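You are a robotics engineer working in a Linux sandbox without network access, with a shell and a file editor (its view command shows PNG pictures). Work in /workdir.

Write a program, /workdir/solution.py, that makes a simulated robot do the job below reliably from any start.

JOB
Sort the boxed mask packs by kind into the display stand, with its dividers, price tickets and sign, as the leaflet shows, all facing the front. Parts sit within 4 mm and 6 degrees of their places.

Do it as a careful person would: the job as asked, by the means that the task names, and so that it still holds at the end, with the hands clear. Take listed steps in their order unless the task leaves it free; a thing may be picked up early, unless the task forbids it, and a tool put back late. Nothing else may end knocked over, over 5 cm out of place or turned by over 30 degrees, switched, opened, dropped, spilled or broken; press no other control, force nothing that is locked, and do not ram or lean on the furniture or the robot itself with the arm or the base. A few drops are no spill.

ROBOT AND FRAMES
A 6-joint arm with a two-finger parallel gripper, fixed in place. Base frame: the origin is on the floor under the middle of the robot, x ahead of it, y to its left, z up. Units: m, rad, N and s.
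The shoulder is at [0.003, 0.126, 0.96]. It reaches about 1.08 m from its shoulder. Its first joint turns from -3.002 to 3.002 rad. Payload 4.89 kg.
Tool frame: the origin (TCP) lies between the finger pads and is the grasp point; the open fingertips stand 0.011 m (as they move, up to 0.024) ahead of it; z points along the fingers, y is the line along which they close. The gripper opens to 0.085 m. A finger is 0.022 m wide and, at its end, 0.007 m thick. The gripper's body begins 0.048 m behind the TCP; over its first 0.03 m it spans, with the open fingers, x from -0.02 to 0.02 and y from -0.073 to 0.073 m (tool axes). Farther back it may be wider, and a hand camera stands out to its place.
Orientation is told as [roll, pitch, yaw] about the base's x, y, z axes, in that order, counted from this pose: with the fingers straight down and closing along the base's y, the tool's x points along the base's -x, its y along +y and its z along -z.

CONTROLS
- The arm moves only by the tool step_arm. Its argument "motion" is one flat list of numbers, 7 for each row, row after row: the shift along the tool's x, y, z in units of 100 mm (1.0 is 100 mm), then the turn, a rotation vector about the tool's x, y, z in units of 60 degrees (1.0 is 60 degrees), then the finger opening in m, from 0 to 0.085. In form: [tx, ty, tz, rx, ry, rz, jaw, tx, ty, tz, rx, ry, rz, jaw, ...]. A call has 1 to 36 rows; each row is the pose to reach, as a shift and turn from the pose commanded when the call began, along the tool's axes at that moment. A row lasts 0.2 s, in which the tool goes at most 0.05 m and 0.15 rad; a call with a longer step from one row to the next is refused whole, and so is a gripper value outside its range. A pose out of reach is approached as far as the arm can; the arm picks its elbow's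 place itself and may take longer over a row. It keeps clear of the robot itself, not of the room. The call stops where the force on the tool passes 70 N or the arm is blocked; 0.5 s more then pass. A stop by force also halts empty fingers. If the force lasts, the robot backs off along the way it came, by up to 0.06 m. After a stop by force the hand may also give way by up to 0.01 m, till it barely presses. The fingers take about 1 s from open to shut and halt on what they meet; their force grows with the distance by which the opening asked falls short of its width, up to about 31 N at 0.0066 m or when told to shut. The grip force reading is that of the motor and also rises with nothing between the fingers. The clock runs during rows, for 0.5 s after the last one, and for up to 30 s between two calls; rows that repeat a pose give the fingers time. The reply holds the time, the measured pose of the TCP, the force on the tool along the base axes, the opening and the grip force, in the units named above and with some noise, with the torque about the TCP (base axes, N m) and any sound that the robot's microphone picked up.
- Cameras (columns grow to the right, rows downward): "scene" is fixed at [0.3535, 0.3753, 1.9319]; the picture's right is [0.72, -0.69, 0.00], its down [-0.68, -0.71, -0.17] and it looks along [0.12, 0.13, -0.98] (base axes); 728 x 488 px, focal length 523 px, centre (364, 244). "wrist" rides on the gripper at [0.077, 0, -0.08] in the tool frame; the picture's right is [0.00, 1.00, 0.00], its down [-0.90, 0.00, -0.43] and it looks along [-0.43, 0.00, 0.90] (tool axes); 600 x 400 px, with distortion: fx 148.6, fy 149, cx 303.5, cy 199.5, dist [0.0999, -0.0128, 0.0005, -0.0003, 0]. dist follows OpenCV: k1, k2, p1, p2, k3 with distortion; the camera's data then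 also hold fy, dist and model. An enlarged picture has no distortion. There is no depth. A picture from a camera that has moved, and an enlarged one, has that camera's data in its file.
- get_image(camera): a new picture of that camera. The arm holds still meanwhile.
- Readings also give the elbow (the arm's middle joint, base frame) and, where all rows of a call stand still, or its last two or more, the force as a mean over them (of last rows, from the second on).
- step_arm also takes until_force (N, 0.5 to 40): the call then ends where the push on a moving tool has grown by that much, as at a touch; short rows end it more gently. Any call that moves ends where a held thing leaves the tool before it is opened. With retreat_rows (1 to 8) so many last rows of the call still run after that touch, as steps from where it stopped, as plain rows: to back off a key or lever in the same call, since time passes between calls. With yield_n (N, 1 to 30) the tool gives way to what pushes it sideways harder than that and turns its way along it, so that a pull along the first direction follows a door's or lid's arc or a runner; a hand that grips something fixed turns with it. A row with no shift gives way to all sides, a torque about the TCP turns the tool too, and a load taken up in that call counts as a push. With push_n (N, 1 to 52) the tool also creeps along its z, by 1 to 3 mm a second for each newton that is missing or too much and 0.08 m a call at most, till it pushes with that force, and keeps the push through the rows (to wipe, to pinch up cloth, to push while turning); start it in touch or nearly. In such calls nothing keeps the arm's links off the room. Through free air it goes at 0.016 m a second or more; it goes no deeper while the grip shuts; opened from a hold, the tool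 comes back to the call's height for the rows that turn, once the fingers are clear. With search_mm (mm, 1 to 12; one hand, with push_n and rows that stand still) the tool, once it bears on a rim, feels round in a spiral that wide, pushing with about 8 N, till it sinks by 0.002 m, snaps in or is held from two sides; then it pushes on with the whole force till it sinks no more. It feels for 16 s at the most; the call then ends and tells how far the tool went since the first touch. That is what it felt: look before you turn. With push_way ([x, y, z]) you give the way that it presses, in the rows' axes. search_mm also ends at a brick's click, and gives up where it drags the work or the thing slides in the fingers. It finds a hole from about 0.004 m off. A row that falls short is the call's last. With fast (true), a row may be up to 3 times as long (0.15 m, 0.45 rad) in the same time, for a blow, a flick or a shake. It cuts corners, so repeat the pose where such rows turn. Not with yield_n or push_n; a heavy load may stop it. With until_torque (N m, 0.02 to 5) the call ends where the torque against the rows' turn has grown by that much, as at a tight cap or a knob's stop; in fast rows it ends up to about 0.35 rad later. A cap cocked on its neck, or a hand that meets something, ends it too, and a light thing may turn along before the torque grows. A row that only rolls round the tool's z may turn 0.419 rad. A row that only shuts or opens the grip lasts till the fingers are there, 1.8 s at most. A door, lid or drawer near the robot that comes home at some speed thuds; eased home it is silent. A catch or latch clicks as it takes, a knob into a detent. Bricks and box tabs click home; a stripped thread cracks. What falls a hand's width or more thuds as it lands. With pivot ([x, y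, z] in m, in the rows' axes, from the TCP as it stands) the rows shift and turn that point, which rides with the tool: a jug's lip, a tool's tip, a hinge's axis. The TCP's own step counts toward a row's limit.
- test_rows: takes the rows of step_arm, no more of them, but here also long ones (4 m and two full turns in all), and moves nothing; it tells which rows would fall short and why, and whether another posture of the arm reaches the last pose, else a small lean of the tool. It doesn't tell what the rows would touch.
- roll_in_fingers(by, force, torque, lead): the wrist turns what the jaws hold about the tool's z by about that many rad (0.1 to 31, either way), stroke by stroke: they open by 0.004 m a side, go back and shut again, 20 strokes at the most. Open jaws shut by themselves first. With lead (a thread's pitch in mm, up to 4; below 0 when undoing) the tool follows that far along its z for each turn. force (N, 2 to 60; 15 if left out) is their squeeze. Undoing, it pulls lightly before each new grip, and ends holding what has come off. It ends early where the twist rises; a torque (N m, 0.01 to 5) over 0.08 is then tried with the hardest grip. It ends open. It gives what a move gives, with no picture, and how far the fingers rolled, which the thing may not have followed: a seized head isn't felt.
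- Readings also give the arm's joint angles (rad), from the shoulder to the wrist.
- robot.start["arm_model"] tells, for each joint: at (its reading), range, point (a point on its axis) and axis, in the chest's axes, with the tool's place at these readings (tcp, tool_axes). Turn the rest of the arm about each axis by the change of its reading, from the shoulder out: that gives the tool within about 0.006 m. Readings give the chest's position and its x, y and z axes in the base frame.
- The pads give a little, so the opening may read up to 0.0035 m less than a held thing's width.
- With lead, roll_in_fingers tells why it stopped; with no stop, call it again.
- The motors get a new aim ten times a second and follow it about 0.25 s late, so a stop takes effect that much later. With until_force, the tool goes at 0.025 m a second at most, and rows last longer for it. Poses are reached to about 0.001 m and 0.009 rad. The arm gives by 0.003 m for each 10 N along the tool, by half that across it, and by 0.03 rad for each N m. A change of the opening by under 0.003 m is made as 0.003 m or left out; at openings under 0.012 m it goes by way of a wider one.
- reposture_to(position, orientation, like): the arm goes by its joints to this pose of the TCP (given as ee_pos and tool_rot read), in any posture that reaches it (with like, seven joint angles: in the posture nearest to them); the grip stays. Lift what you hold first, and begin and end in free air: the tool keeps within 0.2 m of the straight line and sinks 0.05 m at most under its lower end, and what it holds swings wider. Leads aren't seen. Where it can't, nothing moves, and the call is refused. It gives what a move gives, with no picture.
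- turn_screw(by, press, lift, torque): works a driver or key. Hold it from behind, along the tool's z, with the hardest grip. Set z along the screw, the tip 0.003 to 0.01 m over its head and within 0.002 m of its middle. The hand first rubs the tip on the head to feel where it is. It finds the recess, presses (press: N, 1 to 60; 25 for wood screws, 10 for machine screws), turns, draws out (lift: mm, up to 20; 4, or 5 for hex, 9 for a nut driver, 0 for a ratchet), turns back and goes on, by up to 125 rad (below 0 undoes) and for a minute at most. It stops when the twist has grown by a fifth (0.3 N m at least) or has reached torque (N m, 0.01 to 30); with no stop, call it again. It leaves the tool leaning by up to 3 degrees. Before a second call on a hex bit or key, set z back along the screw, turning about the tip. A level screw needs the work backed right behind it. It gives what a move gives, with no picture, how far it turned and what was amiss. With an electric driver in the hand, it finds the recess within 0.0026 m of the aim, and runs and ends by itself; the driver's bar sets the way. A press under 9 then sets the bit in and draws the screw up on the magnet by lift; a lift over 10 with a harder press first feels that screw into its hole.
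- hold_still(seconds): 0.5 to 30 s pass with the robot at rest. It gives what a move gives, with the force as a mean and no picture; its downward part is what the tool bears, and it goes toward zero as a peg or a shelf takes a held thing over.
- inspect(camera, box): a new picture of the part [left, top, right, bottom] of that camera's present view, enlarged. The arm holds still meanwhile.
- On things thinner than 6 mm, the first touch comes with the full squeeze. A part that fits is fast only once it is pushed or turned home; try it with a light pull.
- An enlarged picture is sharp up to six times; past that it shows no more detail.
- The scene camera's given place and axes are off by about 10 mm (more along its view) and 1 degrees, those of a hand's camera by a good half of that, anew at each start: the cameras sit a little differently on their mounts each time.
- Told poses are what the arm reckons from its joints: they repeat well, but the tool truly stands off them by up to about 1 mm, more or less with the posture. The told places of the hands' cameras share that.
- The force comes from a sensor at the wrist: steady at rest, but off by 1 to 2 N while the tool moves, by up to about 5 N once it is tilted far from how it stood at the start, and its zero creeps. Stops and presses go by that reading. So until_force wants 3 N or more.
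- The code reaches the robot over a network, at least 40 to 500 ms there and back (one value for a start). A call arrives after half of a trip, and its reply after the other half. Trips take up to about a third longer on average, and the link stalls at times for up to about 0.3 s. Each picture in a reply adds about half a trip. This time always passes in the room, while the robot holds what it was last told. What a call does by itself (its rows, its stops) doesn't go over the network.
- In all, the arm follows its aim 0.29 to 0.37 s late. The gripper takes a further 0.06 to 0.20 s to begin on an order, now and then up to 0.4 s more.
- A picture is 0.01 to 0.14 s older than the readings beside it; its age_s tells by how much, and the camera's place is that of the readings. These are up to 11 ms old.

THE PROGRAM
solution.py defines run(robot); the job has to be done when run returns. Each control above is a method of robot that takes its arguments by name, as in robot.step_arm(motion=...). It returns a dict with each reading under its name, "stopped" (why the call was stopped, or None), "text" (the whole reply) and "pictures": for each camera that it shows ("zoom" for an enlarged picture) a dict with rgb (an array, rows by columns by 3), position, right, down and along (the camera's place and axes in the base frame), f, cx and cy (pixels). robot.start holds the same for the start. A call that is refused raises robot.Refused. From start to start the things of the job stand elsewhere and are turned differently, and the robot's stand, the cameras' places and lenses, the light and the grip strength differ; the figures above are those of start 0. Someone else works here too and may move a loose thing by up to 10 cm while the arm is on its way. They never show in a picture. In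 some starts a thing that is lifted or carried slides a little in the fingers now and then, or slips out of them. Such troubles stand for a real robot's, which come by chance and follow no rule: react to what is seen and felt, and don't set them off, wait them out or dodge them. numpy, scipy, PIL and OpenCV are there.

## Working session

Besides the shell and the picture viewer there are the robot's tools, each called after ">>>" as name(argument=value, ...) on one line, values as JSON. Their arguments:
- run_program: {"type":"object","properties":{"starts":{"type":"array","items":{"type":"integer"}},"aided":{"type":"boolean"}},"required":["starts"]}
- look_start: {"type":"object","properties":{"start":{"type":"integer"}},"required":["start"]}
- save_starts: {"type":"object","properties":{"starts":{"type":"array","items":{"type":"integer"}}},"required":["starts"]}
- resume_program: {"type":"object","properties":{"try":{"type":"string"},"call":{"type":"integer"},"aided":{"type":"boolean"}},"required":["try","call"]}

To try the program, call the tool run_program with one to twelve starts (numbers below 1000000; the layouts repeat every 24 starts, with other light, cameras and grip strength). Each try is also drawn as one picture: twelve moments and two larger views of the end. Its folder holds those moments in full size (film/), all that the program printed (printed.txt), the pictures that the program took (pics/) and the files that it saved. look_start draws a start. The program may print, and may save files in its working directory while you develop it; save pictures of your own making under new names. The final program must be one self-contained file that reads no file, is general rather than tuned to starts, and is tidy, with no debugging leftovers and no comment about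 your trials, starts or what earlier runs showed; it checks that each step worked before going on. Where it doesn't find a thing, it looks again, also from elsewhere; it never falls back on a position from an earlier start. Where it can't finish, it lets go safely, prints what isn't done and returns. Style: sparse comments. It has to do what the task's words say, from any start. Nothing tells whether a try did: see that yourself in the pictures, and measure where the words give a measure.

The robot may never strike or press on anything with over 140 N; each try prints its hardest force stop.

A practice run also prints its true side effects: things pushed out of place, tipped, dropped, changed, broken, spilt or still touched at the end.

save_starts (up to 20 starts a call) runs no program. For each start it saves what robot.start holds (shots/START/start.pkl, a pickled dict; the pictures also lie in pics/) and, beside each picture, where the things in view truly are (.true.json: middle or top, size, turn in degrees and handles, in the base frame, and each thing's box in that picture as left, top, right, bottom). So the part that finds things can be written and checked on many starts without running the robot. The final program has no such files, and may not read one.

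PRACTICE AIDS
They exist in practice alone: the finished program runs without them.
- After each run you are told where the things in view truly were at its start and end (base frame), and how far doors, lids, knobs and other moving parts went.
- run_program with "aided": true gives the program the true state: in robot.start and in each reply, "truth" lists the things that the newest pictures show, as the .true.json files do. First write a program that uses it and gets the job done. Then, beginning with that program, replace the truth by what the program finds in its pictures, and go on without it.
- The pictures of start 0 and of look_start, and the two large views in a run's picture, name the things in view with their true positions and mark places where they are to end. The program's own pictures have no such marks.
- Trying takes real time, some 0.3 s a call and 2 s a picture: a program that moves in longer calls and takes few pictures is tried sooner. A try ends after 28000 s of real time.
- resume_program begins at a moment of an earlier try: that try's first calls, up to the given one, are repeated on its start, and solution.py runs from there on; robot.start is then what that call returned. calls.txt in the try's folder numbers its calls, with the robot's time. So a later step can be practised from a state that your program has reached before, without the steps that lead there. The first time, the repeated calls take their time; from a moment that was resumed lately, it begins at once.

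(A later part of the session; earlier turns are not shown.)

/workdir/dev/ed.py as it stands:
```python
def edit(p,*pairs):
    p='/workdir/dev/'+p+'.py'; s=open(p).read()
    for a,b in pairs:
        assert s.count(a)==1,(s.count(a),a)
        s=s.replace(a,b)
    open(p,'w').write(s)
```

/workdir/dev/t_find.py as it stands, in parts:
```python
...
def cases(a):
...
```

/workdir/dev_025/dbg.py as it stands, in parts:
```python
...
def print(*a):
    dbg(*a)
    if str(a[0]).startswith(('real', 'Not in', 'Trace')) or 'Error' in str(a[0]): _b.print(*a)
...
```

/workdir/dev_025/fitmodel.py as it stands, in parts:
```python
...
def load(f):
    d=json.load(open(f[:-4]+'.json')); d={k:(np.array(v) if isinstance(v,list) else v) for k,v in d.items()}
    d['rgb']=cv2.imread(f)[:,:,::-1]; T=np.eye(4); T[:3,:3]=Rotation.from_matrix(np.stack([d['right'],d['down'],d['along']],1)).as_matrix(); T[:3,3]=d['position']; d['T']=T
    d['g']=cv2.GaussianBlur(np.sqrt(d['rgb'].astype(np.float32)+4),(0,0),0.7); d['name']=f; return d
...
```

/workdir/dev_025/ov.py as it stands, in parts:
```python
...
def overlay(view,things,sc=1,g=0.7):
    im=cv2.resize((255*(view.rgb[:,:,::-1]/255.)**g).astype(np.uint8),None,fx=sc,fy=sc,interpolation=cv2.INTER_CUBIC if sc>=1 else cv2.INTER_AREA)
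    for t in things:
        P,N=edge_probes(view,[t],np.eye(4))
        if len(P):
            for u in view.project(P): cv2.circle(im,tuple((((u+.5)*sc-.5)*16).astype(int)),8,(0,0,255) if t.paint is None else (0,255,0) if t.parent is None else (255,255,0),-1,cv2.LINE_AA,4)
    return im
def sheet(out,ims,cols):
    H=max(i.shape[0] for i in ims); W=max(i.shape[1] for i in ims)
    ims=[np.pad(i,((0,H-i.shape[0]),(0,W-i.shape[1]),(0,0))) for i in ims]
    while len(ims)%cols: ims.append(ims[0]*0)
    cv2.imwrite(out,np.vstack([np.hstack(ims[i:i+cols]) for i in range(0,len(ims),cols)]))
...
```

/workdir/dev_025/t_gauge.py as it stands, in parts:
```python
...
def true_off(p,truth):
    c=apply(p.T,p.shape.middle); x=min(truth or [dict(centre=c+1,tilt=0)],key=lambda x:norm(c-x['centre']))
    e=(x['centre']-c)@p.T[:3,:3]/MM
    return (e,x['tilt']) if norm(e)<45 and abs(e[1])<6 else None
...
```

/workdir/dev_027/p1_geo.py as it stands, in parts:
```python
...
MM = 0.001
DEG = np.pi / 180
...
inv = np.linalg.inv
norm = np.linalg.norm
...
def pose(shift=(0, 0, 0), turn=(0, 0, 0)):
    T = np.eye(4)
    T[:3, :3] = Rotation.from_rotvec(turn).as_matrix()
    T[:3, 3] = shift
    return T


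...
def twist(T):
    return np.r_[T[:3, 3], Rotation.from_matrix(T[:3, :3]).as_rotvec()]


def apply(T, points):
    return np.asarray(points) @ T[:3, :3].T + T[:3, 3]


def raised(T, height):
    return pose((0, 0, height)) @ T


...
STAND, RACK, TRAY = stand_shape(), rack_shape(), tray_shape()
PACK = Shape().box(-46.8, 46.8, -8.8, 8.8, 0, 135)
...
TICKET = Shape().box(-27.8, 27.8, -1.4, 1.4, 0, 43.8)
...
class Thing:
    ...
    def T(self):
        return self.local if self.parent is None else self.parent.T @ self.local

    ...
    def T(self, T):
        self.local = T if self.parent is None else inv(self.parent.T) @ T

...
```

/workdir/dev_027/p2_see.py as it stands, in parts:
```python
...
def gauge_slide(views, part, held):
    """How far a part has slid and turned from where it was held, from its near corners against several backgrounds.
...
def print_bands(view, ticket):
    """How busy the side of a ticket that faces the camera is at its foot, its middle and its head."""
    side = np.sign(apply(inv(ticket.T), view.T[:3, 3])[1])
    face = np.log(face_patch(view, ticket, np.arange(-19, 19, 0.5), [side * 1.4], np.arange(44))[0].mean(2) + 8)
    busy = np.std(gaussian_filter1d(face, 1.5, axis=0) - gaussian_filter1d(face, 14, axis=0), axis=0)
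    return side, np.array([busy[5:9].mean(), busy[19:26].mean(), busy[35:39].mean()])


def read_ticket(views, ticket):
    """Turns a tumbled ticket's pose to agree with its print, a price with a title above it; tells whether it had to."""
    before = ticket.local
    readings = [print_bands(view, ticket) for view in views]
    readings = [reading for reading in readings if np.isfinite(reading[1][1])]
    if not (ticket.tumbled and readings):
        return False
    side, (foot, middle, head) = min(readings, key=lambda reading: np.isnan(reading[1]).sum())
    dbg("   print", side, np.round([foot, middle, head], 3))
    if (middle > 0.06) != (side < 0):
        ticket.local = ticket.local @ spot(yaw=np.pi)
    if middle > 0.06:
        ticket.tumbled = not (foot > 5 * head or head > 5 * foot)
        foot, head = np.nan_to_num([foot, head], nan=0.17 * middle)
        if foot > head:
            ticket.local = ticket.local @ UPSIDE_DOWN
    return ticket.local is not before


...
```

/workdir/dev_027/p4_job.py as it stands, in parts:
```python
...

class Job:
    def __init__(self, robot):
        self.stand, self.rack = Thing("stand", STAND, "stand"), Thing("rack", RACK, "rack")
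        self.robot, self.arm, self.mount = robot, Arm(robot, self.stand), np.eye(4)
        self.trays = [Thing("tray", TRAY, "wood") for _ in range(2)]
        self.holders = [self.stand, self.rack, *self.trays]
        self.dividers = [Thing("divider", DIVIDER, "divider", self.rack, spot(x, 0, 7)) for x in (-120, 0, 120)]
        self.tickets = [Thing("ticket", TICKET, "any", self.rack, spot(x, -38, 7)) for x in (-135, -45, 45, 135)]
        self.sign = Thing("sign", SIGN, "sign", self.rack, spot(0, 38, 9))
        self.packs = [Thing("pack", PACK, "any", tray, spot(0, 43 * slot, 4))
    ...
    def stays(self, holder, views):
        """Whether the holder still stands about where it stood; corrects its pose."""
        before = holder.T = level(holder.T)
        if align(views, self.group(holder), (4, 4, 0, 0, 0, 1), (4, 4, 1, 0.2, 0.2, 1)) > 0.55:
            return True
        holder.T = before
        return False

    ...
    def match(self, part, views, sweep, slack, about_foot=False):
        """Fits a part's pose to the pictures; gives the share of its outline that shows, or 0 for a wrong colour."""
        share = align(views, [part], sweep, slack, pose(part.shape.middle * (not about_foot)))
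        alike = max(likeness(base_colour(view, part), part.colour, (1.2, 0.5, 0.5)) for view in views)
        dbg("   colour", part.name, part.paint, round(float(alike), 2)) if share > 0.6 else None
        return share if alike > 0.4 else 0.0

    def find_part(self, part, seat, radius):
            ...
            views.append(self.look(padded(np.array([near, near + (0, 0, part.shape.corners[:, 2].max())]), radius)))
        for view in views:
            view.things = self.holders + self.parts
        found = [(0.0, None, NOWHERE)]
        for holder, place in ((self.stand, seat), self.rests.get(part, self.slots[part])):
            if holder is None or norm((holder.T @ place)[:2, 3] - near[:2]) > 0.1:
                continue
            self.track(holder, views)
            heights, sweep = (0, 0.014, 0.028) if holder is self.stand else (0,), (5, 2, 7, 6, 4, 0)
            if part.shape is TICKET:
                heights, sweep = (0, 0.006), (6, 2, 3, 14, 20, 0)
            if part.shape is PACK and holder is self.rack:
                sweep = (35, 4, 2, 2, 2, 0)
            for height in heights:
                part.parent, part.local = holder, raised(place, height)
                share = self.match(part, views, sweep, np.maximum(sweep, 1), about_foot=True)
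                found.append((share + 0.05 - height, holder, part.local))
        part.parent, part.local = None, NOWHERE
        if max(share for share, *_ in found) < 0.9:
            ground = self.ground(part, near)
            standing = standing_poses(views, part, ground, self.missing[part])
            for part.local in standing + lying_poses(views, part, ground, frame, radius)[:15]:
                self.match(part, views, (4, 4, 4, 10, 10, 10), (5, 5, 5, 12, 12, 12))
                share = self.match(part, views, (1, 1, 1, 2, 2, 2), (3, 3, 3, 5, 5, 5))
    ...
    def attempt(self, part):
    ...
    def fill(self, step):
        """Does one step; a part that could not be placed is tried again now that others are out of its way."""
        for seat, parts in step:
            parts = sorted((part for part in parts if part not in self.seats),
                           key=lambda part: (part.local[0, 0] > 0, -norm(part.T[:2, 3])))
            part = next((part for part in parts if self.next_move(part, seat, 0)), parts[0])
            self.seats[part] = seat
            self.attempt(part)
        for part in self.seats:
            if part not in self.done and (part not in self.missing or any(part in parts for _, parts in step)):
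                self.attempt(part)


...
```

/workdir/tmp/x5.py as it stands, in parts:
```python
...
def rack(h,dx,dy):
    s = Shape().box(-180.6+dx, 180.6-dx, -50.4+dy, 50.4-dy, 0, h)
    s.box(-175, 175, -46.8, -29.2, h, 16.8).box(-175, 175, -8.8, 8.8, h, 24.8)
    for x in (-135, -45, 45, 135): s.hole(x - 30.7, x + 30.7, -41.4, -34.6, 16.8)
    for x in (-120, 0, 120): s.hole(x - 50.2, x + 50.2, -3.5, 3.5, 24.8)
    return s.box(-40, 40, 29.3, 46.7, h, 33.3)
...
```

View /workdir/tmp/a.png

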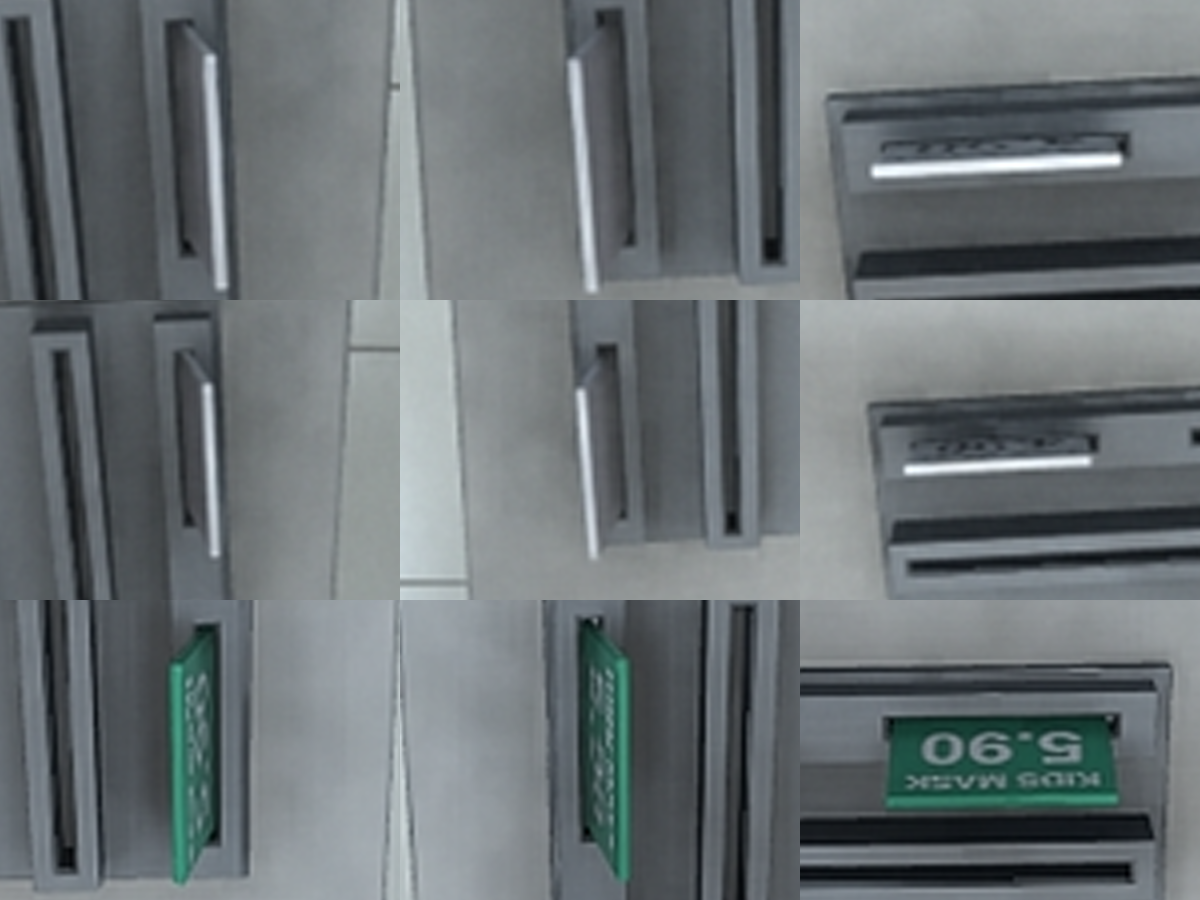

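```bash
cd /workdir; ls tmp/find_*; cat > tmp/x10.py <<'E'
import sys; b=sys.argv[1:]; sys.argv=['x']; sys.path.insert(0,'/workdir/dev')
from t_find import *
for c,j,p,seat,radius,tr,views in cases(b):
    if p.shape is not TICKET: continue
    for v in views: v.things=j.holders+j.parts
    near=j.missing[p][:3,3]
    slots=[(j.stand,seat)]+[j.slots[t] for t in j.tickets if not any(q is not p and norm(q.T[:3,3]-(j.rack.T@j.slots[t][1])[:3,3])<0.01 for q in j.tickets)]
    o=''
    for h,pl in slots:
        if norm((h.T@pl)[:2,3]-near[:2])>0.1: continue
        j.stays(h,views); r=[]
        for lean in (0,11,-11) if h is j.rack else (0,):
            p.parent,p.local=h,pl@pose(turn=(lean*DEG,0,0))
            s=j.match(p,views,(3,1,0.5,2,0,0),(3,1,0.5,2,0.5,1),True)
            r.append((round(s,2),lean,round(1000*norm(tr['centre']-apply(p.T,p.shape.middle))) if tr else -1))
        s,l,e=max(r); o+=f" | {h.name} {s} lean {l} err {e}{' IN' if 0<=e<4 else ''}"
    print(f"{c['start']}:{c['v']} {p.paint} r{radius} tilt {tr and tr['tilt']}",o,flush=True)
E
(timeout 550 python tmp/x10.py 028 > tmp/a1.txt & timeout 550 python tmp/x10.py 026 > tmp/a2.txt; wait); cat tmp/a1.txt tmp/a2.txt
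```

```text
tmp/find_022.pkl
tmp/find_025.pkl
tmp/find_026.pkl
tmp/find_028.pkl
139:115 pink r0.12 tilt 90  | rack 0.0 lean 11 err 1284 | rack 0.0 lean 11 err 1270
139:118 pink r0.16 tilt 90  | rack 0.0 lean 11 err 1284 | rack 0.0 lean 11 err 1270
139:121 pink r0.24 tilt 90  | rack 0.0 lean 11 err 1286 | rack 0.0 lean 11 err 1270
140:111 kids r0.12 tilt 11  | rack 0.91 lean -11 err 2 IN
141:106 cloth r0.12 tilt 11  | rack 0.99 lean -11 err 1 IN
141:116 kids r0.12 tilt 90  | rack 0.38 lean -11 err 33
141:136 pale r0.12 tilt 78  | rack 0.46 lean 0 err 93 | rack 0.61 lean -11 err 10
141:156 pink r0.12 tilt 90 
142:111 kids r0.12 tilt 57  | rack 0.66 lean 11 err 19
142:126 pale r0.12 tilt 0  | stand 0.45 lean 0 err 102 | rack 0.47 lean 11 err 90 | rack 0.5 lean 0 err 59
142:147 pink r0.12 tilt 92  | rack 0.0 lean 11 err 130 | rack 0.49 lean 0 err 50
143:133 pink r0.12 tilt 77  | rack 0.0 lean 11 err 56 | rack 0.46 lean -11 err 39 | rack 0.0 lean 11 err 127
144:107 cloth r0.12 tilt 119  | stand 0.38 lean 0 err 34
145:106 cloth r0.12 tilt 0  | stand 0.37 lean 0 err 68
145:109 cloth r0.16 tilt 0  | stand 0.33 lean 0 err 67
145:125 kids r0.12 tilt 121  | rack 0.34 lean 0 err 26
145:165 pale r0.12 tilt 11  | rack 0.46 lean 0 err 92 | rack 0.91 lean 11 err 1 IN
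145:168 pale r0.16 tilt 11  | rack 0.62 lean 11 err 93 | rack 0.94 lean 11 err 1 IN
145:171 pale r0.24 tilt 11  | rack 0.72 lean 0 err 89 | rack 0.91 lean 0 err 1 IN
145:213 pale r0.12 tilt 53  | stand 0.49 lean 0 err 13
145:216 pale r0.16 tilt 53  | stand 0.53 lean 0 err 15
146:121 pink r0.12 tilt 90  | rack 0.27 lean -11 err 33 | rack 0.0 lean 11 err 58
146:136 pink r0.12 tilt 180  | rack 0.99 lean 0 err 1 IN | rack 0.0 lean 11 err 87
147:111 kids r0.12 tilt 90  | rack 0.0 lean 11 err 910
147:114 kids r0.16 tilt 90  | rack 0.0 lean 11 err 911
147:117 kids r0.24 tilt 90  | rack 0.0 lean 11 err 910
147:127 pink r0.12 tilt 94  | rack 0.0 lean 11 err 108 | rack 0.0 lean 11 err 160
148:118 pale r0.12 tilt 0  | stand 0.98 lean 0 err 1 IN
148:122 pink r0.12 tilt 11  | rack 0.0 lean 11 err 92 | rack 0.88 lean 11 err 1 IN | rack 0.0 lean 11 err 87
148:125 pink r0.16 tilt 11  | rack 0.0 lean 11 err 93 | rack 0.91 lean 11 err 1 IN | rack 0.0 lean 11 err 92
129:106 cloth r0.12 tilt 82  | stand 0.29 lean 0 err 69
129:111 kids r0.12 tilt 69  | stand 0.43 lean 0 err 32
129:120 pale r0.12 tilt 98  | stand 0.39 lean 0 err 79 | rack 0.48 lean -11 err 116 | rack 0.57 lean -11 err 97
130:121 pink r0.12 tilt 90  | stand 0.0 lean 0 err 116
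131:106 cloth r0.12 tilt 79  | rack 0.54 lean 11 err 24
131:126 kids r0.12 tilt 90  | rack 0.0 lean 11 err 119
131:151 pink r0.12 tilt 73  | rack 0.0 lean 11 err 91 | rack 0.37 lean -11 err 21 | rack 0.0 lean 11 err 92
132:119 cloth r0.12 tilt 90  | rack 0.62 lean 11 err 11
132:139 kids r0.12 tilt 0  | rack 0.47 lean -11 err 15
132:144 pale r0.12 tilt 90  | rack 0.51 lean 11 err 817 | rack 0.63 lean 11 err 792
132:147 pale r0.16 tilt 90  | rack 0.6 lean 11 err 817 | rack 0.61 lean 11 err 791
132:150 pale r0.24 tilt 90  | rack 0.82 lean 11 err 815 | rack 0.72 lean 11 err 792
132:155 pink r0.12 tilt 4  | rack 0.0 lean 11 err 92 | rack 0.87 lean 0 err 1 IN | rack 0.0 lean 11 err 89
133:110 cloth r0.12 tilt 31  | rack 0.49 lean 11 err 94
133:115 kids r0.12 tilt 83  | rack 0.47 lean 11 err 114
133:118 kids r0.16 tilt 83  | rack 0.61 lean 11 err 114
133:121 kids r0.24 tilt 83  | rack 0.78 lean 11 err 116
133:126 pale r0.12 tilt 90  | rack 0.42 lean 0 err 60 | rack 0.57 lean 11 err 54
134:114 cloth r0.12 tilt 73  | rack 0.68 lean 11 err 25
134:144 kids r0.12 tilt 15  | rack 0.72 lean 11 err 7
134:147 kids r0.16 tilt 15  | rack 0.78 lean 11 err 5
134:152 pale r0.12 tilt 90  | rack 0.47 lean 0 err 852 | rack 0.66 lean 11 err 829
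134:155 pale r0.16 tilt 90  | rack 0.57 lean 11 err 850 | rack 0.54 lean 11 err 828
134:158 pale r0.24 tilt 90  | rack 0.64 lean 11 err 850 | rack 0.69 lean 0 err 830
134:164 pink r0.12 tilt 0  | stand 1.0 lean 0 err 1 IN
135:106 cloth r0.12 tilt 0  | rack 0.96 lean 0 err 1 IN
135:116 kids r0.12 tilt 97  | rack 0.0 lean 11 err 125
135:136 pale r0.12 tilt 78  | rack 0.48 lean 0 err 98 | rack 0.63 lean 11 err 22
135:157 pink r0.12 tilt 48  | stand 0.46 lean 0 err 15
136:116 pale r0.12 tilt 90  | stand 0.07 lean 0 err 116
137:137 kids r0.12 tilt 90  | rack 0.0 lean 11 err 78
137:143 pale r0.12 tilt 127  | stand 0.58 lean 0 err 15
137:146 pale r0.16 tilt 127  | stand 0.62 lean 0 err 14
137:152 pink r0.12 tilt 0  | stand 0.97 lean 0 err 2 IN
138:111 kids r0.12 tilt 79  | rack 0.66 lean -11 err 14
138:131 pale r0.12 tilt 0  | stand 0.51 lean 0 err 101 | rack 0.44 lean 0 err 82 | rack 0.35 lean 11 err 64
138:134 pale r0.16 tilt 0  | stand 0.5 lean 0 err 99 | rack 0.5 lean 11 err 83 | rack 0.51 lean 11 err 65
138:137 pale r0.24 tilt 0  | stand 0.62 lean 0 err 99 | rack 0.63 lean 11 err 85 | rack 0.78 lean 11 err 65
138:143 pink r0.12 tilt 7  | stand 0.43 lean 0 err 4
138:146 pink r0.16 tilt 7  | stand 0.7 lean 0 err 1 IN
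```

```bash
cd /workdir; python - <<'E'
import sys; sys.path.insert(0,'/workdir/dev')
from ed import edit
edit('p4_job',("""            heights, sweep = (0, 0.014, 0.028) if holder is self.stand else (0,), (5, 2, 7, 6, 4, 0)
            if part.shape is TICKET:
                heights, sweep = (0, 0.006), (6, 2, 3, 14, 20, 0)
            if part.shape is PACK and holder is self.rack:
                sweep = (35, 4, 2, 2, 2, 0)
            for height in heights:
                part.parent, part.local = holder, raised(place, height)
""","""            for height, lean, sweep in landings(part, holder):
                part.parent, part.local = holder, raised(place @ pose(turn=(lean * DEG, 0, 0)), height)
"""),("""class Job:
""",'''def landings(part, holder):
    """The heights and leans at which a part may stand after a fall into its socket, with the sweep for fitting it."""
    if part.shape is TICKET:
        loose = [(height, 0, (6, 2, 3, 14, 20, 0)) for height in (0, 0.006)]
        return loose + [(0, lean, (3, 1, 0.5, 2, 0, 0)) for lean in (-11, 0, 11)]
    if part.shape is PACK and holder.shape is RACK:
        return [(0, 0, (35, 4, 2, 2, 2, 0))]
    return [(height, 0, (5, 2, 7, 6, 4, 0)) for height in ((0, 0.014, 0.028) if holder.shape is STAND else (0,))]


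class Job:
'''),("""        for part in self.seats:
            if part not in self.done and (part not in self.missing or any(part in parts for _, parts in step)):
                self.attempt(part)
""","""        before = None
        while before != self.done:
            before = set(self.done)
            for part in self.seats:
                if part not in self.done and (part not in self.missing or any(part in parts for _, parts in step)):
                    self.attempt(part)
"""))
edit('p2_see',("""    readings = [print_bands(view, ticket) for view in views]
""","""    rays = [apply(inv(ticket.T), view.T[:3, 3]) - TICKET.middle for view in views]
    readings = [print_bands(view, ticket) for view, ray in zip(views, rays) if abs(ray[1]) > 0.2 * norm(ray)]
"""))
E
cat dev/t_gauge.py; ls tmp/*.pkl; ls runs | cut -d_ -f1 | uniq -c | tr '\n' ' '; df -h /workdir | tail -1; grep -h "^gauge" runs/02[5-8]*/dbg.txt | wc -l;  grep -h "^gauge" runs/028_start141/dbg.txt | head -5
```

```text
import sys,glob; sys.path.insert(0,'/workdir/dev')
from ov import *
def cases(runs):
    for run in runs:
        for d,n,recs,truth in pickle.load(open(f'/workdir/tmp/gauge_{run}.pkl','rb')):
            vs=[mkview(r) for r in recs]; th=vs[-1][1]; p=[t for t in th if t.parent is th[0]][0]; views=[v for v,_ in vs]
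            for v in views: v.T=views[-1].T
            yield d,n,views,p,truth
def true_off(p,truth):
    c=apply(p.T,p.shape.middle); x=min(truth or [dict(centre=c+1,tilt=0)],key=lambda x:norm(c-x['centre']))
    e=(x['centre']-c)@p.T[:3,:3]/MM
    return (e,x['tilt']) if norm(e)<45 and abs(e[1])<6 else None
if __name__=='__main__':
    ims=[];errs=[];k=0
    for d,n,views,p,truth in cases(sys.argv[1].split(',')):
        if p.shape is TICKET or d=='022_start48' and n>58 and n<400: continue
        t0=true_off(p,truth); L=p.local; s,score=gauge_slide(views,p,L); k+=1
        turn=twist(s)[4]; down=-twist(inv(L)@inv(slid(L,0,turn))@s@L)[2]
        p.local=s@L; t=true_off(p,truth)
        line=f'{d[1:3]}_{d[9:]} v{n} {p.paint} g{L[0,2]:.1f} down {down*1000:.1f} turn {turn/DEG:.1f} s {score:.2f}'
        if t: errs.append([*t[0],t[1]-np.arccos(min(1,p.T[2,2]))/DEG]); line+=f' err {np.round(errs[-1],1)}'+(f' was {np.round(t0[0][[0,2]],1)} {t0[1]}' if t0 else '')
        bad=(t and (abs(t[0][0])>2.6 or abs(t[0][2])>4.5 or abs(errs[-1][3])>2.5)) or score<0.9 or (not t and (abs(turn)>2*DEG or abs(down)>0.003))
        if bad or f'{d[9:]}:{n}' in sys.argv[2:]:
            print(line); im=overlay(views[0],[p],0.6)[:,110:250]; im2=overlay(views[2],[p],0.6)[:,110:250]; im=np.hstack([im,im2]); cv2.putText(im,f'{d[9:]}:{n}',(3,16),0,0.5,(0,0,255),2); ims.append(im)
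    if ims: sheet('/workdir/tmp/a.png',ims[:16],4)
    e=np.array(errs); ok=np.abs(e[:,3])<6; print(k,len(e),ok.sum(),np.round(e[ok].mean(0),1),np.round(e[ok].std(0),1),np.round(np.abs(e[ok]).max(0),1))
tmp/find_022.pkl
tmp/find_025.pkl
tmp/find_026.pkl
tmp/find_028.pkl
tmp/found.pkl
tmp/gauge_018.pkl
tmp/gauge_019.pkl
tmp/gauge_021.pkl
tmp/gauge_022.pkl
tmp/gauge_023.pkl
tmp/lying_022.pkl
tmp/lying_026.pkl
      1 002       1 004       1 005       1 006       1 007       1 008       1 009       1 010       1 011       1 012       1 013       4 014       8 015       1 016      12 017       6 018       6 019       4 020       8 021       8 022      10 023      12 024      10 025      10 026      12 027      10 028 /dev/vda        252G   12G   70G  15% /
489
gauge [ 1.  -0.5] 3.8  TRUE-EST -0.2 -0.6 -0.9 -0.2 tilt 0/0.0
gauge [ 2.  -0.3] 2.9  TRUE-EST -1.4 -0.2 -0.5 0.1 tilt 0/0.2
gauge [-0.5 -0.5] 2.9  TRUE-EST -0.4 0.1 -0.3 0.4 tilt 0/0.2
gauge [-1.5 -0.1] 2.9  TRUE-EST 1.0 -0.6 0.1 0.1 tilt 0/0.2
gauge [-0.5 -0. ] 2.4  TRUE-EST -0.6 -0.9 -0.3 0.3 tilt 1/0.4
```

```bash
cd /workdir; grep -ln "gauge_{" dev/*.py tmp/*.py; cat dev/gdata.py 2>/dev/null; ls -la tmp/gauge_*; for r in 025 026 028; do grep -h "^gauge" runs/${r}_*/dbg.txt | awk '{gsub(/[\[\]]/," "); if ($2>3.2||$2<-3.2||$3>1.3||$3<-1.3) print}' ; done | cut -c1-100
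```

```text
dev/gdata.py
dev/t_gauge.py
tmp/t_ps.py
# collects gauge cases: gdata.py RUNS -> tmp/gauge_RUN.pkl
import sys,glob,re; sys.path.insert(0,'/workdir/dev')
from ov import *
for run in sys.argv[1:]:
    out=[]
    for d in sorted(glob.glob(f'/workdir/runs/{run}_*')):
        V={}; T={}; truth=None
        for r in records(d):
            if r[0]=='view': V[r[1]]=r; T[r[1]]=truth
            elif r[0]=='call': truth=r[4].get('truth')
        ns=[n for n in V if any(s[3]==0 for s in V[n][5])]
        for n in ns:
            if n+1 in ns and n+2 in ns and len({(round(V[m][2]['f']),round(V[m][2]['cx']),round(V[m][2]['cy'])) for m in (n,n+1,n+2)})<=2 and abs(V[n][2]['f']-V[n+2][2]['f'])<8 and abs(V[n][2]['f']-V[n+1][2]['f'])<8:
                if out and out[-1][0]==d[14:] and n-out[-1][1]<3: continue
                out.append((d[14:],n,[V[n],V[n+1],V[n+2]],T[n+2]))
    if run=='019': out=[o for o in out if not (o[0].endswith('19') and 40<o[1]<530)]
    pickle.dump(out,open(f'/workdir/tmp/gauge_{run}.pkl','wb')); print(run,len(out))
-rw-r--r-- 1 agent agent  25324305 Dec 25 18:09 tmp/gauge_018.pkl
-rw-r--r-- 1 agent agent 142745144 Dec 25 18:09 tmp/gauge_019.pkl
-rw-r--r-- 1 agent agent 130397691 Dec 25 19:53 tmp/gauge_021.pkl
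-rw-r--r-- 1 agent agent 200434769 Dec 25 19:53 tmp/gauge_022.pkl
-rw-r--r-- 1 agent agent 159852029 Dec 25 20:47 tmp/gauge_023.pkl
gauge  7.5 0.5  2.7  TRUE-EST 0.8 0.1 -6.5 0.3 tilt 0/0.1
gauge   5.  -0.1  2.8  TRUE-EST -98.8 39.2 -159.5 -0.8 tilt 0/0.7
gauge   9.  -0.2  2.7  TRUE-EST 2.2 0.0 -10.1 0.2 tilt 0/0.5
gauge  1.1 1.5  3.4  TRUE-EST -1.3 -0.2 -0.9 0.2 tilt 6/5.8
gauge   7.6 -3.7  3.2  TRUE-EST 2.8 -1.0 -7.8 -0.2 tilt 5/0.4
gauge   7. -0.  3.0  TRUE-EST 0.7 -0.5 -6.8 0.4 tilt 8/8.4
gauge  -2.1 -1.7  1.8  TRUE-EST -1.0 -1.0 0.2 -0.3 tilt 1/0.5
gauge  4.1 2.   2.6  TRUE-EST -1.5 0.2 -5.5 -0.2 tilt 3/0.3
gauge  6.5 1.9  2.4  TRUE-EST -2.4 -0.9 -6.7 0.0 tilt 2/0.4
gauge  6.5 0.5  3.5  TRUE-EST 0.6 -44.4 -180.1 1.0 tilt 0/2.1
gauge  7.  0.3  2.7  TRUE-EST 0.3 -0.8 -6.2 -0.1 tilt 0/0.3
gauge  7.5 0.6  2.7  TRUE-EST -103.9 -1.8 -180.3 -0.5 tilt 0/0.1
gauge   4.  -0.1  3.6  TRUE-EST -1.6 0.0 -0.9 0.5 tilt 0/0.4
gauge  1.1 1.4  3.0  TRUE-EST -0.7 -0.2 -0.9 0.5 tilt 0/0.2
gauge  6.  0.1  2.7  TRUE-EST 1.8 -0.3 -6.4 -0.5 tilt 0/0.2
gauge  4.5 0.2  4.7  TRUE-EST 2.7 -38.0 -181.3 -0.5 tilt 0/0.3
gauge  8.  0.3  2.7  TRUE-EST -0.5 0.9 -8.5 0.5 tilt 1/0.3
gauge  4.5 0.1  3.3  TRUE-EST -102.2 74.5 -159.1 0.4 tilt 0/0.2
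gauge  5.5 0.3  2.7  TRUE-EST -101.7 78.6 -157.9 0.4 tilt 0/0.5
gauge  9.5 0.4  3.5  TRUE-EST 0.8 -0.5 -11.1 0.2 tilt 0/0.3
gauge  15.  0.  2.5  TRUE-EST 0.9 -0.8 -16.2 0.1 tilt 0/0.1
gauge  4.1 1.2  3.8  TRUE-EST -1.6 0.7 -4.0 0.1 tilt 2/0.3
gauge  4. 0.  3.2  TRUE-EST -102.8 36.8 -158.7 0.0 tilt 0/0.3
gauge   3.5 -0.1  3.9  TRUE-EST -0.6 -0.9 -4.5 0.3 tilt 0/0.2
gauge  11.   0.4  3.8  TRUE-EST -1.6 -1.4 -9.9 0.4 tilt 1/0.1
gauge   1.4 -2.5  2.8  TRUE-EST 3.1 1.3 0.7 -0.2 tilt 3/0.2
gauge   -6.3 -34.9  1.9  TRUE-EST -1.3 -0.5 1.4 0.3 tilt 2/2.4
gauge   -6.  -35.2  1.9  TRUE-EST -17.9 -0.2 5.1 -0.4 tilt 34/0.2
gauge   -6.6 -34.5  2.0  TRUE-EST -17.8 -0.4 6.1 -0.6 tilt 35/0.3
gauge   -7.3 -33.8  2.0  TRUE-EST -17.0 -1.2 3.6 0.2 tilt 33/0.1
gauge   -5.4 -35.8  2.0  TRUE-EST -15.9 -0.8 2.8 -0.1 tilt 32/0.4
gauge   -6.9 -34.1  1.9  TRUE-EST -17.1 -0.9 5.7 0.3 tilt 34/0.3
gauge  0.  1.7  1.3  TRUE-EST -16.3 -0.4 2.5 -0.4 tilt 32/0.3
gauge   -6.9 -34.1  2.0  TRUE-EST 1.1 -0.9 0.9 0.3 tilt 4/0.4
gauge   -6.6 -34.4  2.0  TRUE-EST -16.9 -0.4 3.0 0.8 tilt 32/0.7
gauge   -6.6 -34.4  2.0  TRUE-EST -16.9 -0.4 2.7 -0.2 tilt 32/0.1
gauge   -6.  -35.1  2.0  TRUE-EST -0.1 -0.7 -0.2 0.4 tilt 2/0.0
gauge  -0.5  1.9  1.6  TRUE-EST -17.0 -0.1 4.4 -0.4 tilt 33/0.4
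gauge   -6.6 -34.4  2.0  TRUE-EST 1.3 -0.8 0.4 0.2 tilt 4/0.1
gauge  -0.5  1.9  1.4  TRUE-EST -16.3 -0.9 3.1 0.6 tilt 33/0.4
gauge  -1.   2.1  1.7  TRUE-EST 1.5 -0.9 -0.8 0.1 tilt 4/0.2
gauge  -2.   2.6  1.6  TRUE-EST 1.5 -0.6 -0.7 -0.2 tilt 4/0.2
gauge  -0.5  1.8  1.4  TRUE-EST 1.6 -0.3 -1.6 -0.5 tilt 5/0.4
gauge  3.5 1.7  1.5  TRUE-EST -0.1 -0.5 2.3 0.4 tilt 3/2.6
gauge   0.2 -1.7  4.1  TRUE-EST 0.5 -0.4 1.0 -0.2 tilt 1/0.1
gauge  -2.  -1.4  2.7  TRUE-EST -101.5 36.3 -181.6 -0.4 tilt 0/0.5
gauge   2.8 -4.5  3.4  TRUE-EST -0.3 -45.4 -178.2 -0.2 tilt 0/3.8
gauge  -0.9  1.7  3.1  TRUE-EST 1.2 1.4 -0.3 -0.3 tilt 0/0.2
gauge  1.6 1.4  3.2  TRUE-EST -2.8 1.0 -0.2 0.3 tilt 0/0.2
gauge  2.1 1.4  3.4  TRUE-EST -0.3 -0.2 0.4 -0.3 tilt 1/0.4
gauge  1.6 1.4  4.3  TRUE-EST 0.1 0.1 -0.9 -0.2 tilt 0/0.2
```

```bash
cd /workdir; grep -c "^gauge.*-3[3-5]\.[0-9]\]" runs/02[1-8]_*/dbg.txt | grep -v ":0"; grep -n "gauge\|===\|seated\|mouth\|won't\|stopped" runs/028_start143/dbg.txt | head -40 | cut -c1-150
```

```text
runs/026_start135/dbg.txt:11
31:=== divider divider stand [-102.    3.    8.] grasp [ 0.  0. -1.] -1.0
34:gauge [ 1.  -0.3] 2.9  TRUE-EST -0.6 -0.6 -0.6 0.5 tilt 0/0.1
36:   mouth -12
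37:   <call 37 t=99.8 F=[-0.2, 1.0, 1.5] stopped in row 10: the force on the tool changed by as much as was asked; the commanded pose now lies on the 
38:seated [ 0.1 -0.1 44.2 -0.2 -0.2 -0.4]  TRUE-EST -0.4 -0.7 -0.9 0.0 tilt 0/0.3
39:gauge [ 1.  -0.4] 3.9  TRUE-EST -0.7 0.1 -0.5 -0.1 tilt 0/0.2
41:   mouth -12
42:seated [ 0.1  0.3  0.5  0.3 -0.   0. ]  TRUE-EST -0.3 -0.6 -1.3 -0.3 tilt 0/0.3
48:=== divider divider stand [0. 3. 8.] grasp [ 0.  0. -1.] -1.0
51:gauge [ 1.  -0.3] 3.3  TRUE-EST -0.7 0.0 -0.2 -0.2 tilt 0/0.5
53:   mouth -12
54:   <call 67 t=169.5 F=[-0.5, -0.1, 0.7] stopped in row 11: the force on the tool changed by as much as was asked; the commanded pose now lies on th
55:seated [ 1.3  0.  44.  -0.2 -0.4 -0.1]  TRUE-EST -0.8 0.2 -0.5 -0.3 tilt 0/0.3
56:gauge [ 1.  -0.3] 3.8  TRUE-EST -0.5 0.1 0.3 -0.3 tilt 0/0.1
58:   mouth -12
59:seated [-0.4  0.4 -0.2  0.2 -0.   0. ]  TRUE-EST -0.9 0.2 0.7 -0.3 tilt 0/0.2
65:=== divider divider stand [102.   3.   8.] grasp [ 0.  0. -1.] -1.0
68:gauge [-0.5 -0.5] 2.8  TRUE-EST -0.1 -0.9 -0.3 -0.3 tilt 0/0.5
70:   mouth -12
71:   <call 97 t=238.1 F=[-0.4, -0.5, 0.1] stopped in row 10: the force on the tool changed by as much as was asked; the commanded pose now lies on th
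72:seated [ 0.3 -0.1 44.2 -0.2 -0.1  0.1]  TRUE-EST 0.2 -0.4 -0.8 -0.4 tilt 0/0.2
73:gauge [-0.5 -0.5] 2.8  TRUE-EST 0.1 -0.2 0.0 0.1 tilt 0/0.3
75:   mouth -12
76:seated [ 0.1  0.4  0.3  0.1 -0.2  0. ]  TRUE-EST -0.2 0.5 -1.0 -0.4 tilt 0/0.1
82:=== pack cloth stand [-153.  -35.    8.] grasp [ 0.  0. -1.] -1.0
86:gauge [-2.  -0.1] 2.5  TRUE-EST 1.6 -0.5 0.1 -0.3 tilt 0/0.3
88:   mouth -13
89:seated [-0.3 -0.3  0.4 -0.1  0.2 -0.1]  TRUE-EST 0.4 -0.3 -0.2 -0.3 tilt 0/0.3
95:=== pack cloth stand [-153.    3.   30.] grasp [ 0.  0. -1.] -1.0
99:gauge [-0.5  0.2] 2.8  TRUE-EST -0.1 -0.5 0.1 0.6 tilt 0/0.2
101:   mouth -12
102:seated [-0.2 -0.9 -0.1 -0.1 -0.1  0. ]  TRUE-EST -0.7 -0.8 0.5 0.7 tilt 0/0.1
108:=== pack cloth stand [-153.   41.   52.] grasp [ 0.  0. -1.] -1.0
112:gauge [-1.5  0.1] 4.0  TRUE-EST 0.7 -0.3 -0.4 -0.2 tilt 1/0.5
114:   mouth -12
115:seated [-0.4  0.1  0.1 -0.1 -0.   0.3]  TRUE-EST 1.2 -0.4 -0.4 0.4 tilt 0/0.1
121:=== pack kids stand [-51. -35.   8.] grasp [ 0.  0. -1.] -1.0
125:gauge [1.  0.1] 2.9  TRUE-EST -0.3 -0.3 0.0 -0.0 tilt 0/0.3
127:   mouth -12
128:seated [-0.  -1.4 -0.1 -0.3 -0.2  0. ]  TRUE-EST 0.2 -0.1 0.4 -0.3 tilt 0/0.4
```

```bash
cd /workdir; python dev/events.py 026 135 | cut -c1-1500; grep -n -m1 -B6 -A14 "^gauge.*-3[3-5]\.[0-9]\]" runs/026_start135/dbg.txt | cut -c1-170; sed -n 33,38p runs/028_start143/dbg.txt | cut -c1-420
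```

```text
026_start135  |ticcl "DROPPED cloth lift0.11" found 1.01 rack |ticcl P-6.6 |ticki "DROPPED kids lift0.15" found 0.94 None |ticki>rack P-9.2 |ticki P-6.9 |ticpa "DROPPED pale lift0.10" found 0.98 None |ticpa>tray p0.2/-0/-0.2/0.75 |ticpa>rack P-8.6 |ticpa P-6.3 |ticpi "DROPPED pink down0.09" found 0.95 None |ticpi>tray p0.3/0/-0.6/0.65 |ticpi>rack P-9.2 |ticpi P-7.3 |sigsi g-6.3/-34.9/1.9 s27(-18.4,-0.8,5.5) g-6/-35.2/1.9 g-6.6/-34.5/2 s27(-17,-0.7,4.1) g-7.3/-33.8/2 s27(-16.7,-0.2,2.4) g-5.4/-35.8/2 s24(-16.9,-0.7,5.7) g-6.9/-34.1/1.9 s28(-16.3,-0.3,2.2) "sign won't go in" g0/1.7/1.3 s24(0.7,-1.1,1) g-6.9/-34.1/2 g-6.6/-34.4/2 s36(-17,-0.7,2.9) g-6.6/-34.4/2 s35(-16.5,-0,2.5) s24(0,-0.6,0.6) g-6/-35.1/2 s36(-16.7,-0.6,4) "sign won't go in" g-0.5/1.9/1.6 s24(0.6,0.2,0.5) g-6.6/-34.4/2 s35(-16.8,-0.5,3.6) g-0.5/1.9/1.4 s24(0.8,-0.9,0.7) g-1/2.1/1.7 s25(1.5,0.1,-0.6) g-2/2.6/1.6 s26(1.4,-1.1,-1.4) g-0.5/1.8/1.4 |sigsi g3.5/1.7/1.5
621-   off [-0.3 -2.1  1.6  2.9 -0.1  0.1]
622-   print -1.0 [  nan 0.314 0.12 ]
623-   off [-0.3 -2.1  1.6  2.9 -0.1  0.1]
624-=== sign sign stand [  0.  82. 164.] grasp [-0.56  0.   -0.83] 0.8
625-   [v198 align rack2 f=253] 0.92 d=0.3 -0.3 -0.3 -0.3 0.2 -0.0
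626-grip 0.0038
627:gauge [ -6.3 -34.9] 1.9  TRUE-EST -1.3 -0.5 1.4 0.3 tilt 2/2.4
628-   [v202 align stand1 f=264] 0.57 d=1.3 1.8 0.2 0.0 0.0 -0.4 TRUE-EST -2.3 -0.7 -0.2 0.6 tilt 0/0.0
629-   HELD t=1500.3 w=0.0038 z=0.215  TRUE-EST -17.9 -0.5 4.8 -0.3 tilt 35/0.1
630-   <call 621 t=1503.7 F=[-0.1, 0.1, -0.1] stopped in row 13: the force on the tool changed by as much as was asked; the commanded pose now lies on the row's line, as 
631-   HELD t=1503.7 w=0.0038 z=0.191  TRUE-EST -18.4 -0.8 5.5 -0.3 tilt 35/0.1
632-   mouth 1
633-seated [-0.3 -0.8 26.9 -0.  -0.1 -0.1]  TRUE-EST -18.4 -0.8 5.5 -0.3 tilt 35/0.1
634-   HELD t=1505.9 w=0.0038 z=0.210  TRUE-EST -17.5 -0.5 4.6 0.2 tilt 34/0.1
635-   HELD t=1508.4 w=0.0038 z=0.211  TRUE-EST -18.3 -0.7 5.0 -0.3 tilt 34/0.2
636-   HELD t=1510.5 w=0.0038 z=0.210  TRUE-EST -17.7 -0.3 5.5 -0.3 tilt 34/0.1
637-gauge [ -6.  -35.2] 1.9  TRUE-EST -17.9 -0.2 5.1 -0.4 tilt 34/0.2
638-   [v206 align stand1 f=201] 0.51 d=1.5 -0.1 -0.9 0.1 -0.1 0.2 TRUE-EST -3.4 -0.5 0.9 0.4 tilt 0/0.2
639-   HELD t=1517.7 w=0.0038 z=0.309  TRUE-EST -15.7 -1.0 4.1 -0.2 tilt 35/69.3
640-   [v207 sweep_colours stand1 f=230] 0.42 d=-0.1 2.1 0.0 0.0 0.0 -0.7 TRUE-EST -2.0 -2.8 0.0 1.3 tilt 0/0.0
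641-   [v208 align stand1 f=356] 0.88 d=-1.4 -3.5 0.5 -0.1 0.3 1.1 TRUE-EST -1.1 0.6 -0.5 0.2 tilt 0/0.3
grip 0.0029
gauge [ 1.  -0.3] 2.9  TRUE-EST -0.6 -0.6 -0.6 0.5 tilt 0/0.1
   [v16 align stand1 f=370] 0.97 d=-0.7 -1.0 0.3 -0.1 -0.0 0.0 TRUE-EST 0.3 0.5 -0.3 0.7 tilt 0/0.1
   mouth -12
   <call 37 t=99.8 F=[-0.2, 1.0, 1.5] stopped in row 10: the force on the tool changed by as much as was asked; the commanded pose now lies on the row's line, as far along as the tool got
seated [ 0.1 -0.1 44.2 -0.2 -0.2 -0.4]  TRUE-EST -0.4 -0.7 -0.9 0.0 tilt 0/0.3
```

```bash
cd /workdir; python dev/gdata.py 025 026 028; cat > tmp/x11.py <<'E'
import sys; a=sys.argv[1:]; sys.argv=['x']; sys.path.insert(0,'/workdir/dev')
from t_gauge import *
ims=[]
for d,n,views,p,truth in cases([a[0]]):
    if f'{d[9:]}:{n}' in a[1:]:
        ims+=[overlay(v,[p],0.75) for v in views[:1]]+[cv2.resize(v.rgb[...,::-1],None,fx=.75,fy=.75) for v in views[1:]]
sheet('/workdir/tmp/a.png',ims,3)
E
python tmp/x11.py 026 135:199
```

```text
025 156
026 173
028 150
```

View /workdir/tmp/a.png

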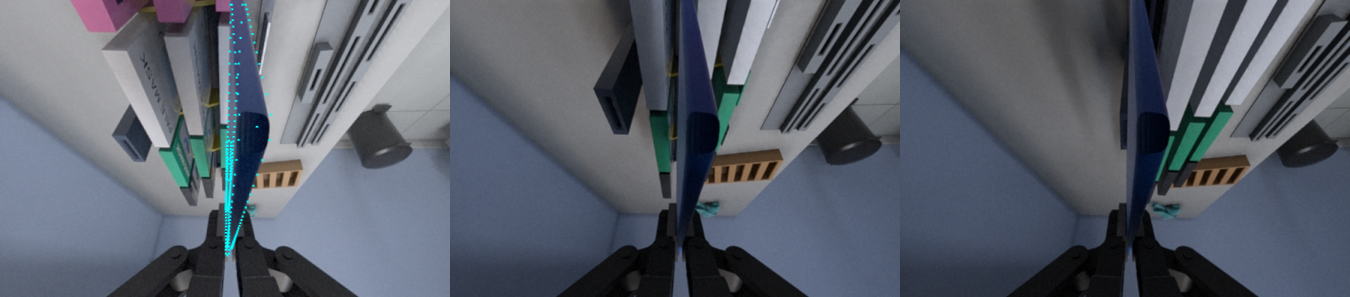

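```bash
cd /workdir; cat > tmp/x12.py <<'E'
import sys; a=sys.argv[1:]; sys.argv=['x']; sys.path.insert(0,'/workdir/dev')
from t_gauge import *
out=[]
def res(views,p,L):
    s,score=gauge_slide(views,p,L)
    off=twist(inv(L)@s@L@pose(p.shape.middle))-np.r_[p.shape.middle,0,0,0]
    return (-off[2]/MM,off[4]/DEG,score)
for d,n,views,p,truth in cases(a[0].split(',')):
    if p.shape is TICKET or d=='022_start48' and n>58 and n<400: continue
    L=p.local; t0=true_off(p,truth)
    out.append(dict(d=d,n=n,paint=p.paint,g=L[0,2],true=t0,est_tilt=np.arccos(min(1,p.T[2,2]))/DEG,three=res(views,p,L),one=res(views[2:],p,L),first=res(views[:1],p,L)))
pickle.dump(out,open(f'/workdir/tmp/g1_{a[1]}.pkl','wb')); print(len(out))
E
(timeout 570 python tmp/x12.py 018,019,021,022,025 a & timeout 570 python tmp/x12.py 023,026,028 b; wait)
```

```text
485
546
```

```bash
cd /workdir; cat > tmp/x13.py <<'E'
import pickle,numpy as np,collections
D=sum((pickle.load(open(f'/workdir/tmp/g1_{k}.pkl','rb')) for k in 'ab'),[])
f=lambda t:'%5.1f %5.1f s%.1f'%t
print('SIGN'); seen=collections.Counter()
for r in D:
    if r['paint']=='sign' and abs(r['g'])>0.05:
        seen[r['d']]+=1
        if seen[r['d']]<3: print(r['d'],r['n'],'g%.2f'%r['g'],'three',f(r['three']),'true',r['true'] and (np.round(r['true'][0],1),r['true'][1]))
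moved=lambda t:abs(t[0])>3.2 or abs(t[1])>1.3
P=[r for r in D if r['paint']!='sign']
for th in (2,2.5,3,3.5):
  for lim in ((2.6,1.0),(3.2,1.3)):
    ok=lambda t:abs(t[0])<lim[0] and abs(t[1])<lim[1] and t[2]>th
    still=[r for r in P if not moved(r['three'])]; sl=[r for r in P if moved(r['three'])]
    print(th,lim,'confirmed',{k:'%.2f'%np.mean([ok(r['one']) for r in still if r['paint']==k]) for k in ('divider','cloth','kids','pale','pink')},'false',sum(ok(r['one']) for r in sl),'of',len(sl))
for r in P:
    t=r['one']
    if moved(r['three']) and not moved(t) and t[2]>2: print(r['d'],r['n'],r['paint'],'three',f(r['three']),'one',f(t),'true',r['true'] and (np.round(r['true'][0],1),r['true'][1],round(r['est_tilt'],1)))
E
python tmp/x13.py
```

```text
SIGN
022_start39 134 g-0.43 three  -0.2   0.2 s3.4 true (array([ 1.4,  0.8, -0.7]), 3)
022_start41 153 g-0.30 three   0.5  -0.5 s3.3 true (array([ 0. ,  0.9, -0.2]), 3)
022_start46 172 g0.29 three   2.0   0.0 s2.3 true (array([ 0.8, -0.7, -0.3]), 9)
025_start113 132 g-0.56 three   0.5  -0.4 s3.6 true (array([ 0.5, -0.7,  0.1]), 1)
025_start120 127 g-0.43 three  -1.0  -0.6 s3.6 true (array([-0.9, -0.1, -0.3]), 10)
023_start63 131 g-0.57 three   3.5   2.2 s2.2 true (array([0.5, 0.6, 0.3]), 2)
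023_start65 141 g-0.57 three   1.5  -1.3 s3.3 true (array([ 0.8, -1.1,  1.1]), 1)
023_start68 123 g-0.43 three  -2.0  -0.4 s3.8 true (array([ 0.7,  0.8, -0.3]), 3)
023_start70 139 g-0.57 three   5.5   0.2 s3.1 true (array([-0.5,  0.9, -2.8]), 8)
023_start72 123 g-0.44 three  -2.0  -0.5 s4.0 true (array([-1.1, -0.2,  0. ]), 10)
026_start135 199 g-0.56 three  -6.3 -34.9 s1.9 true (array([-1.3, -0.5,  1.4]), 2)
026_start135 203 g-0.93 three  -1.8  -5.6 s1.2 true (array([-17.9,  -0.2,   5.1]), 34)
026_start137 157 g-0.56 three  -2.0   0.7 s2.2 true (array([-1.8, -0.4, -0.2]), 1)
028_start140 128 g-0.43 three  -2.0  -0.0 s2.9 true (array([-0.2, -0.2,  0.2]), 3)
028_start142 149 g-0.56 three  -0.0  -0.1 s4.2 true (array([ 0.2,  0.6, -0.3]), 8)
028_start144 162 g-0.43 three   3.0  -0.3 s4.1 true (array([ 0.2,  0.4, -0.6]), 9)
2 (2.6, 1.0) confirmed {'divider': '0.98', 'cloth': '0.86', 'kids': '0.90', 'pale': '0.98', 'pink': '0.98'} false 8 of 135
2 (3.2, 1.3) confirmed {'divider': '0.99', 'cloth': '0.86', 'kids': '0.91', 'pale': '0.99', 'pink': '0.98'} false 11 of 135
2.5 (2.6, 1.0) confirmed {'divider': '0.98', 'cloth': '0.70', 'kids': '0.90', 'pale': '0.97', 'pink': '0.98'} false 8 of 135
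2.5 (3.2, 1.3) confirmed {'divider': '0.99', 'cloth': '0.70', 'kids': '0.90', 'pale': '0.98', 'pink': '0.98'} false 9 of 135
3 (2.6, 1.0) confirmed {'divider': '0.00', 'cloth': '0.04', 'kids': '0.02', 'pale': '0.00', 'pink': '0.00'} false 0 of 135
3 (3.2, 1.3) confirmed {'divider': '0.00', 'cloth': '0.04', 'kids': '0.02', 'pale': '0.00', 'pink': '0.00'} false 0 of 135
3.5 (2.6, 1.0) confirmed {'divider': '0.00', 'cloth': '0.00', 'kids': '0.00', 'pale': '0.00', 'pink': '0.00'} false 0 of 135
3.5 (3.2, 1.3) confirmed {'divider': '0.00', 'cloth': '0.00', 'kids': '0.00', 'pale': '0.00', 'pink': '0.00'} false 0 of 135
019_start16 13 divider three   2.9   1.5 s3.5 one   1.3  -0.5 s2.9 true (array([ 1. , -1. , -0.3]), 0, np.float64(0.0))
019_start18 72 kids three   1.0   1.4 s3.7 one  -1.0   0.0 s2.7 true None
019_start7 81 kids three   3.6   0.2 s2.6 one   3.1   0.2 s2.4 true None
019_start7 105 kids three   7.3   0.4 s2.7 one   3.1   0.2 s2.4 true None
025_start113 13 divider three   1.1   1.5 s3.4 one   0.5  -0.4 s2.9 true (array([-1.3, -0.2, -0.9]), 6, np.float64(5.8))
025_start116 29 divider three   1.1   1.4 s3.0 one   0.5  -0.3 s2.8 true (array([-0.7, -0.2, -0.9]), 0, np.float64(0.2))
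023_start65 49 cloth three   0.1  -1.4 s3.5 one  -0.1  -1.0 s2.7 true (array([ 1.9, -0.9,  0.3]), 1, np.float64(0.3))
026_start138 25 divider three  -0.9   1.7 s3.1 one  -1.5  -0.2 s2.9 true (array([ 1.2,  1.4, -0.3]), 0, np.float64(0.2))
028_start139 19 divider three   1.6   1.4 s3.2 one   1.0  -0.3 s2.9 true (array([-2.8,  1. , -0.2]), 0, np.float64(0.2))
028_start144 19 divider three   2.1   1.4 s3.4 one   1.0  -0.3 s2.9 true (array([-0.3, -0.2,  0.4]), 1, np.float64(0.4))
028_start146 13 divider three   1.6   1.4 s4.3 one   0.5  -0.2 s2.9 true (array([ 0.1,  0.1, -0.9]), 0, np.float64(0.2))
```

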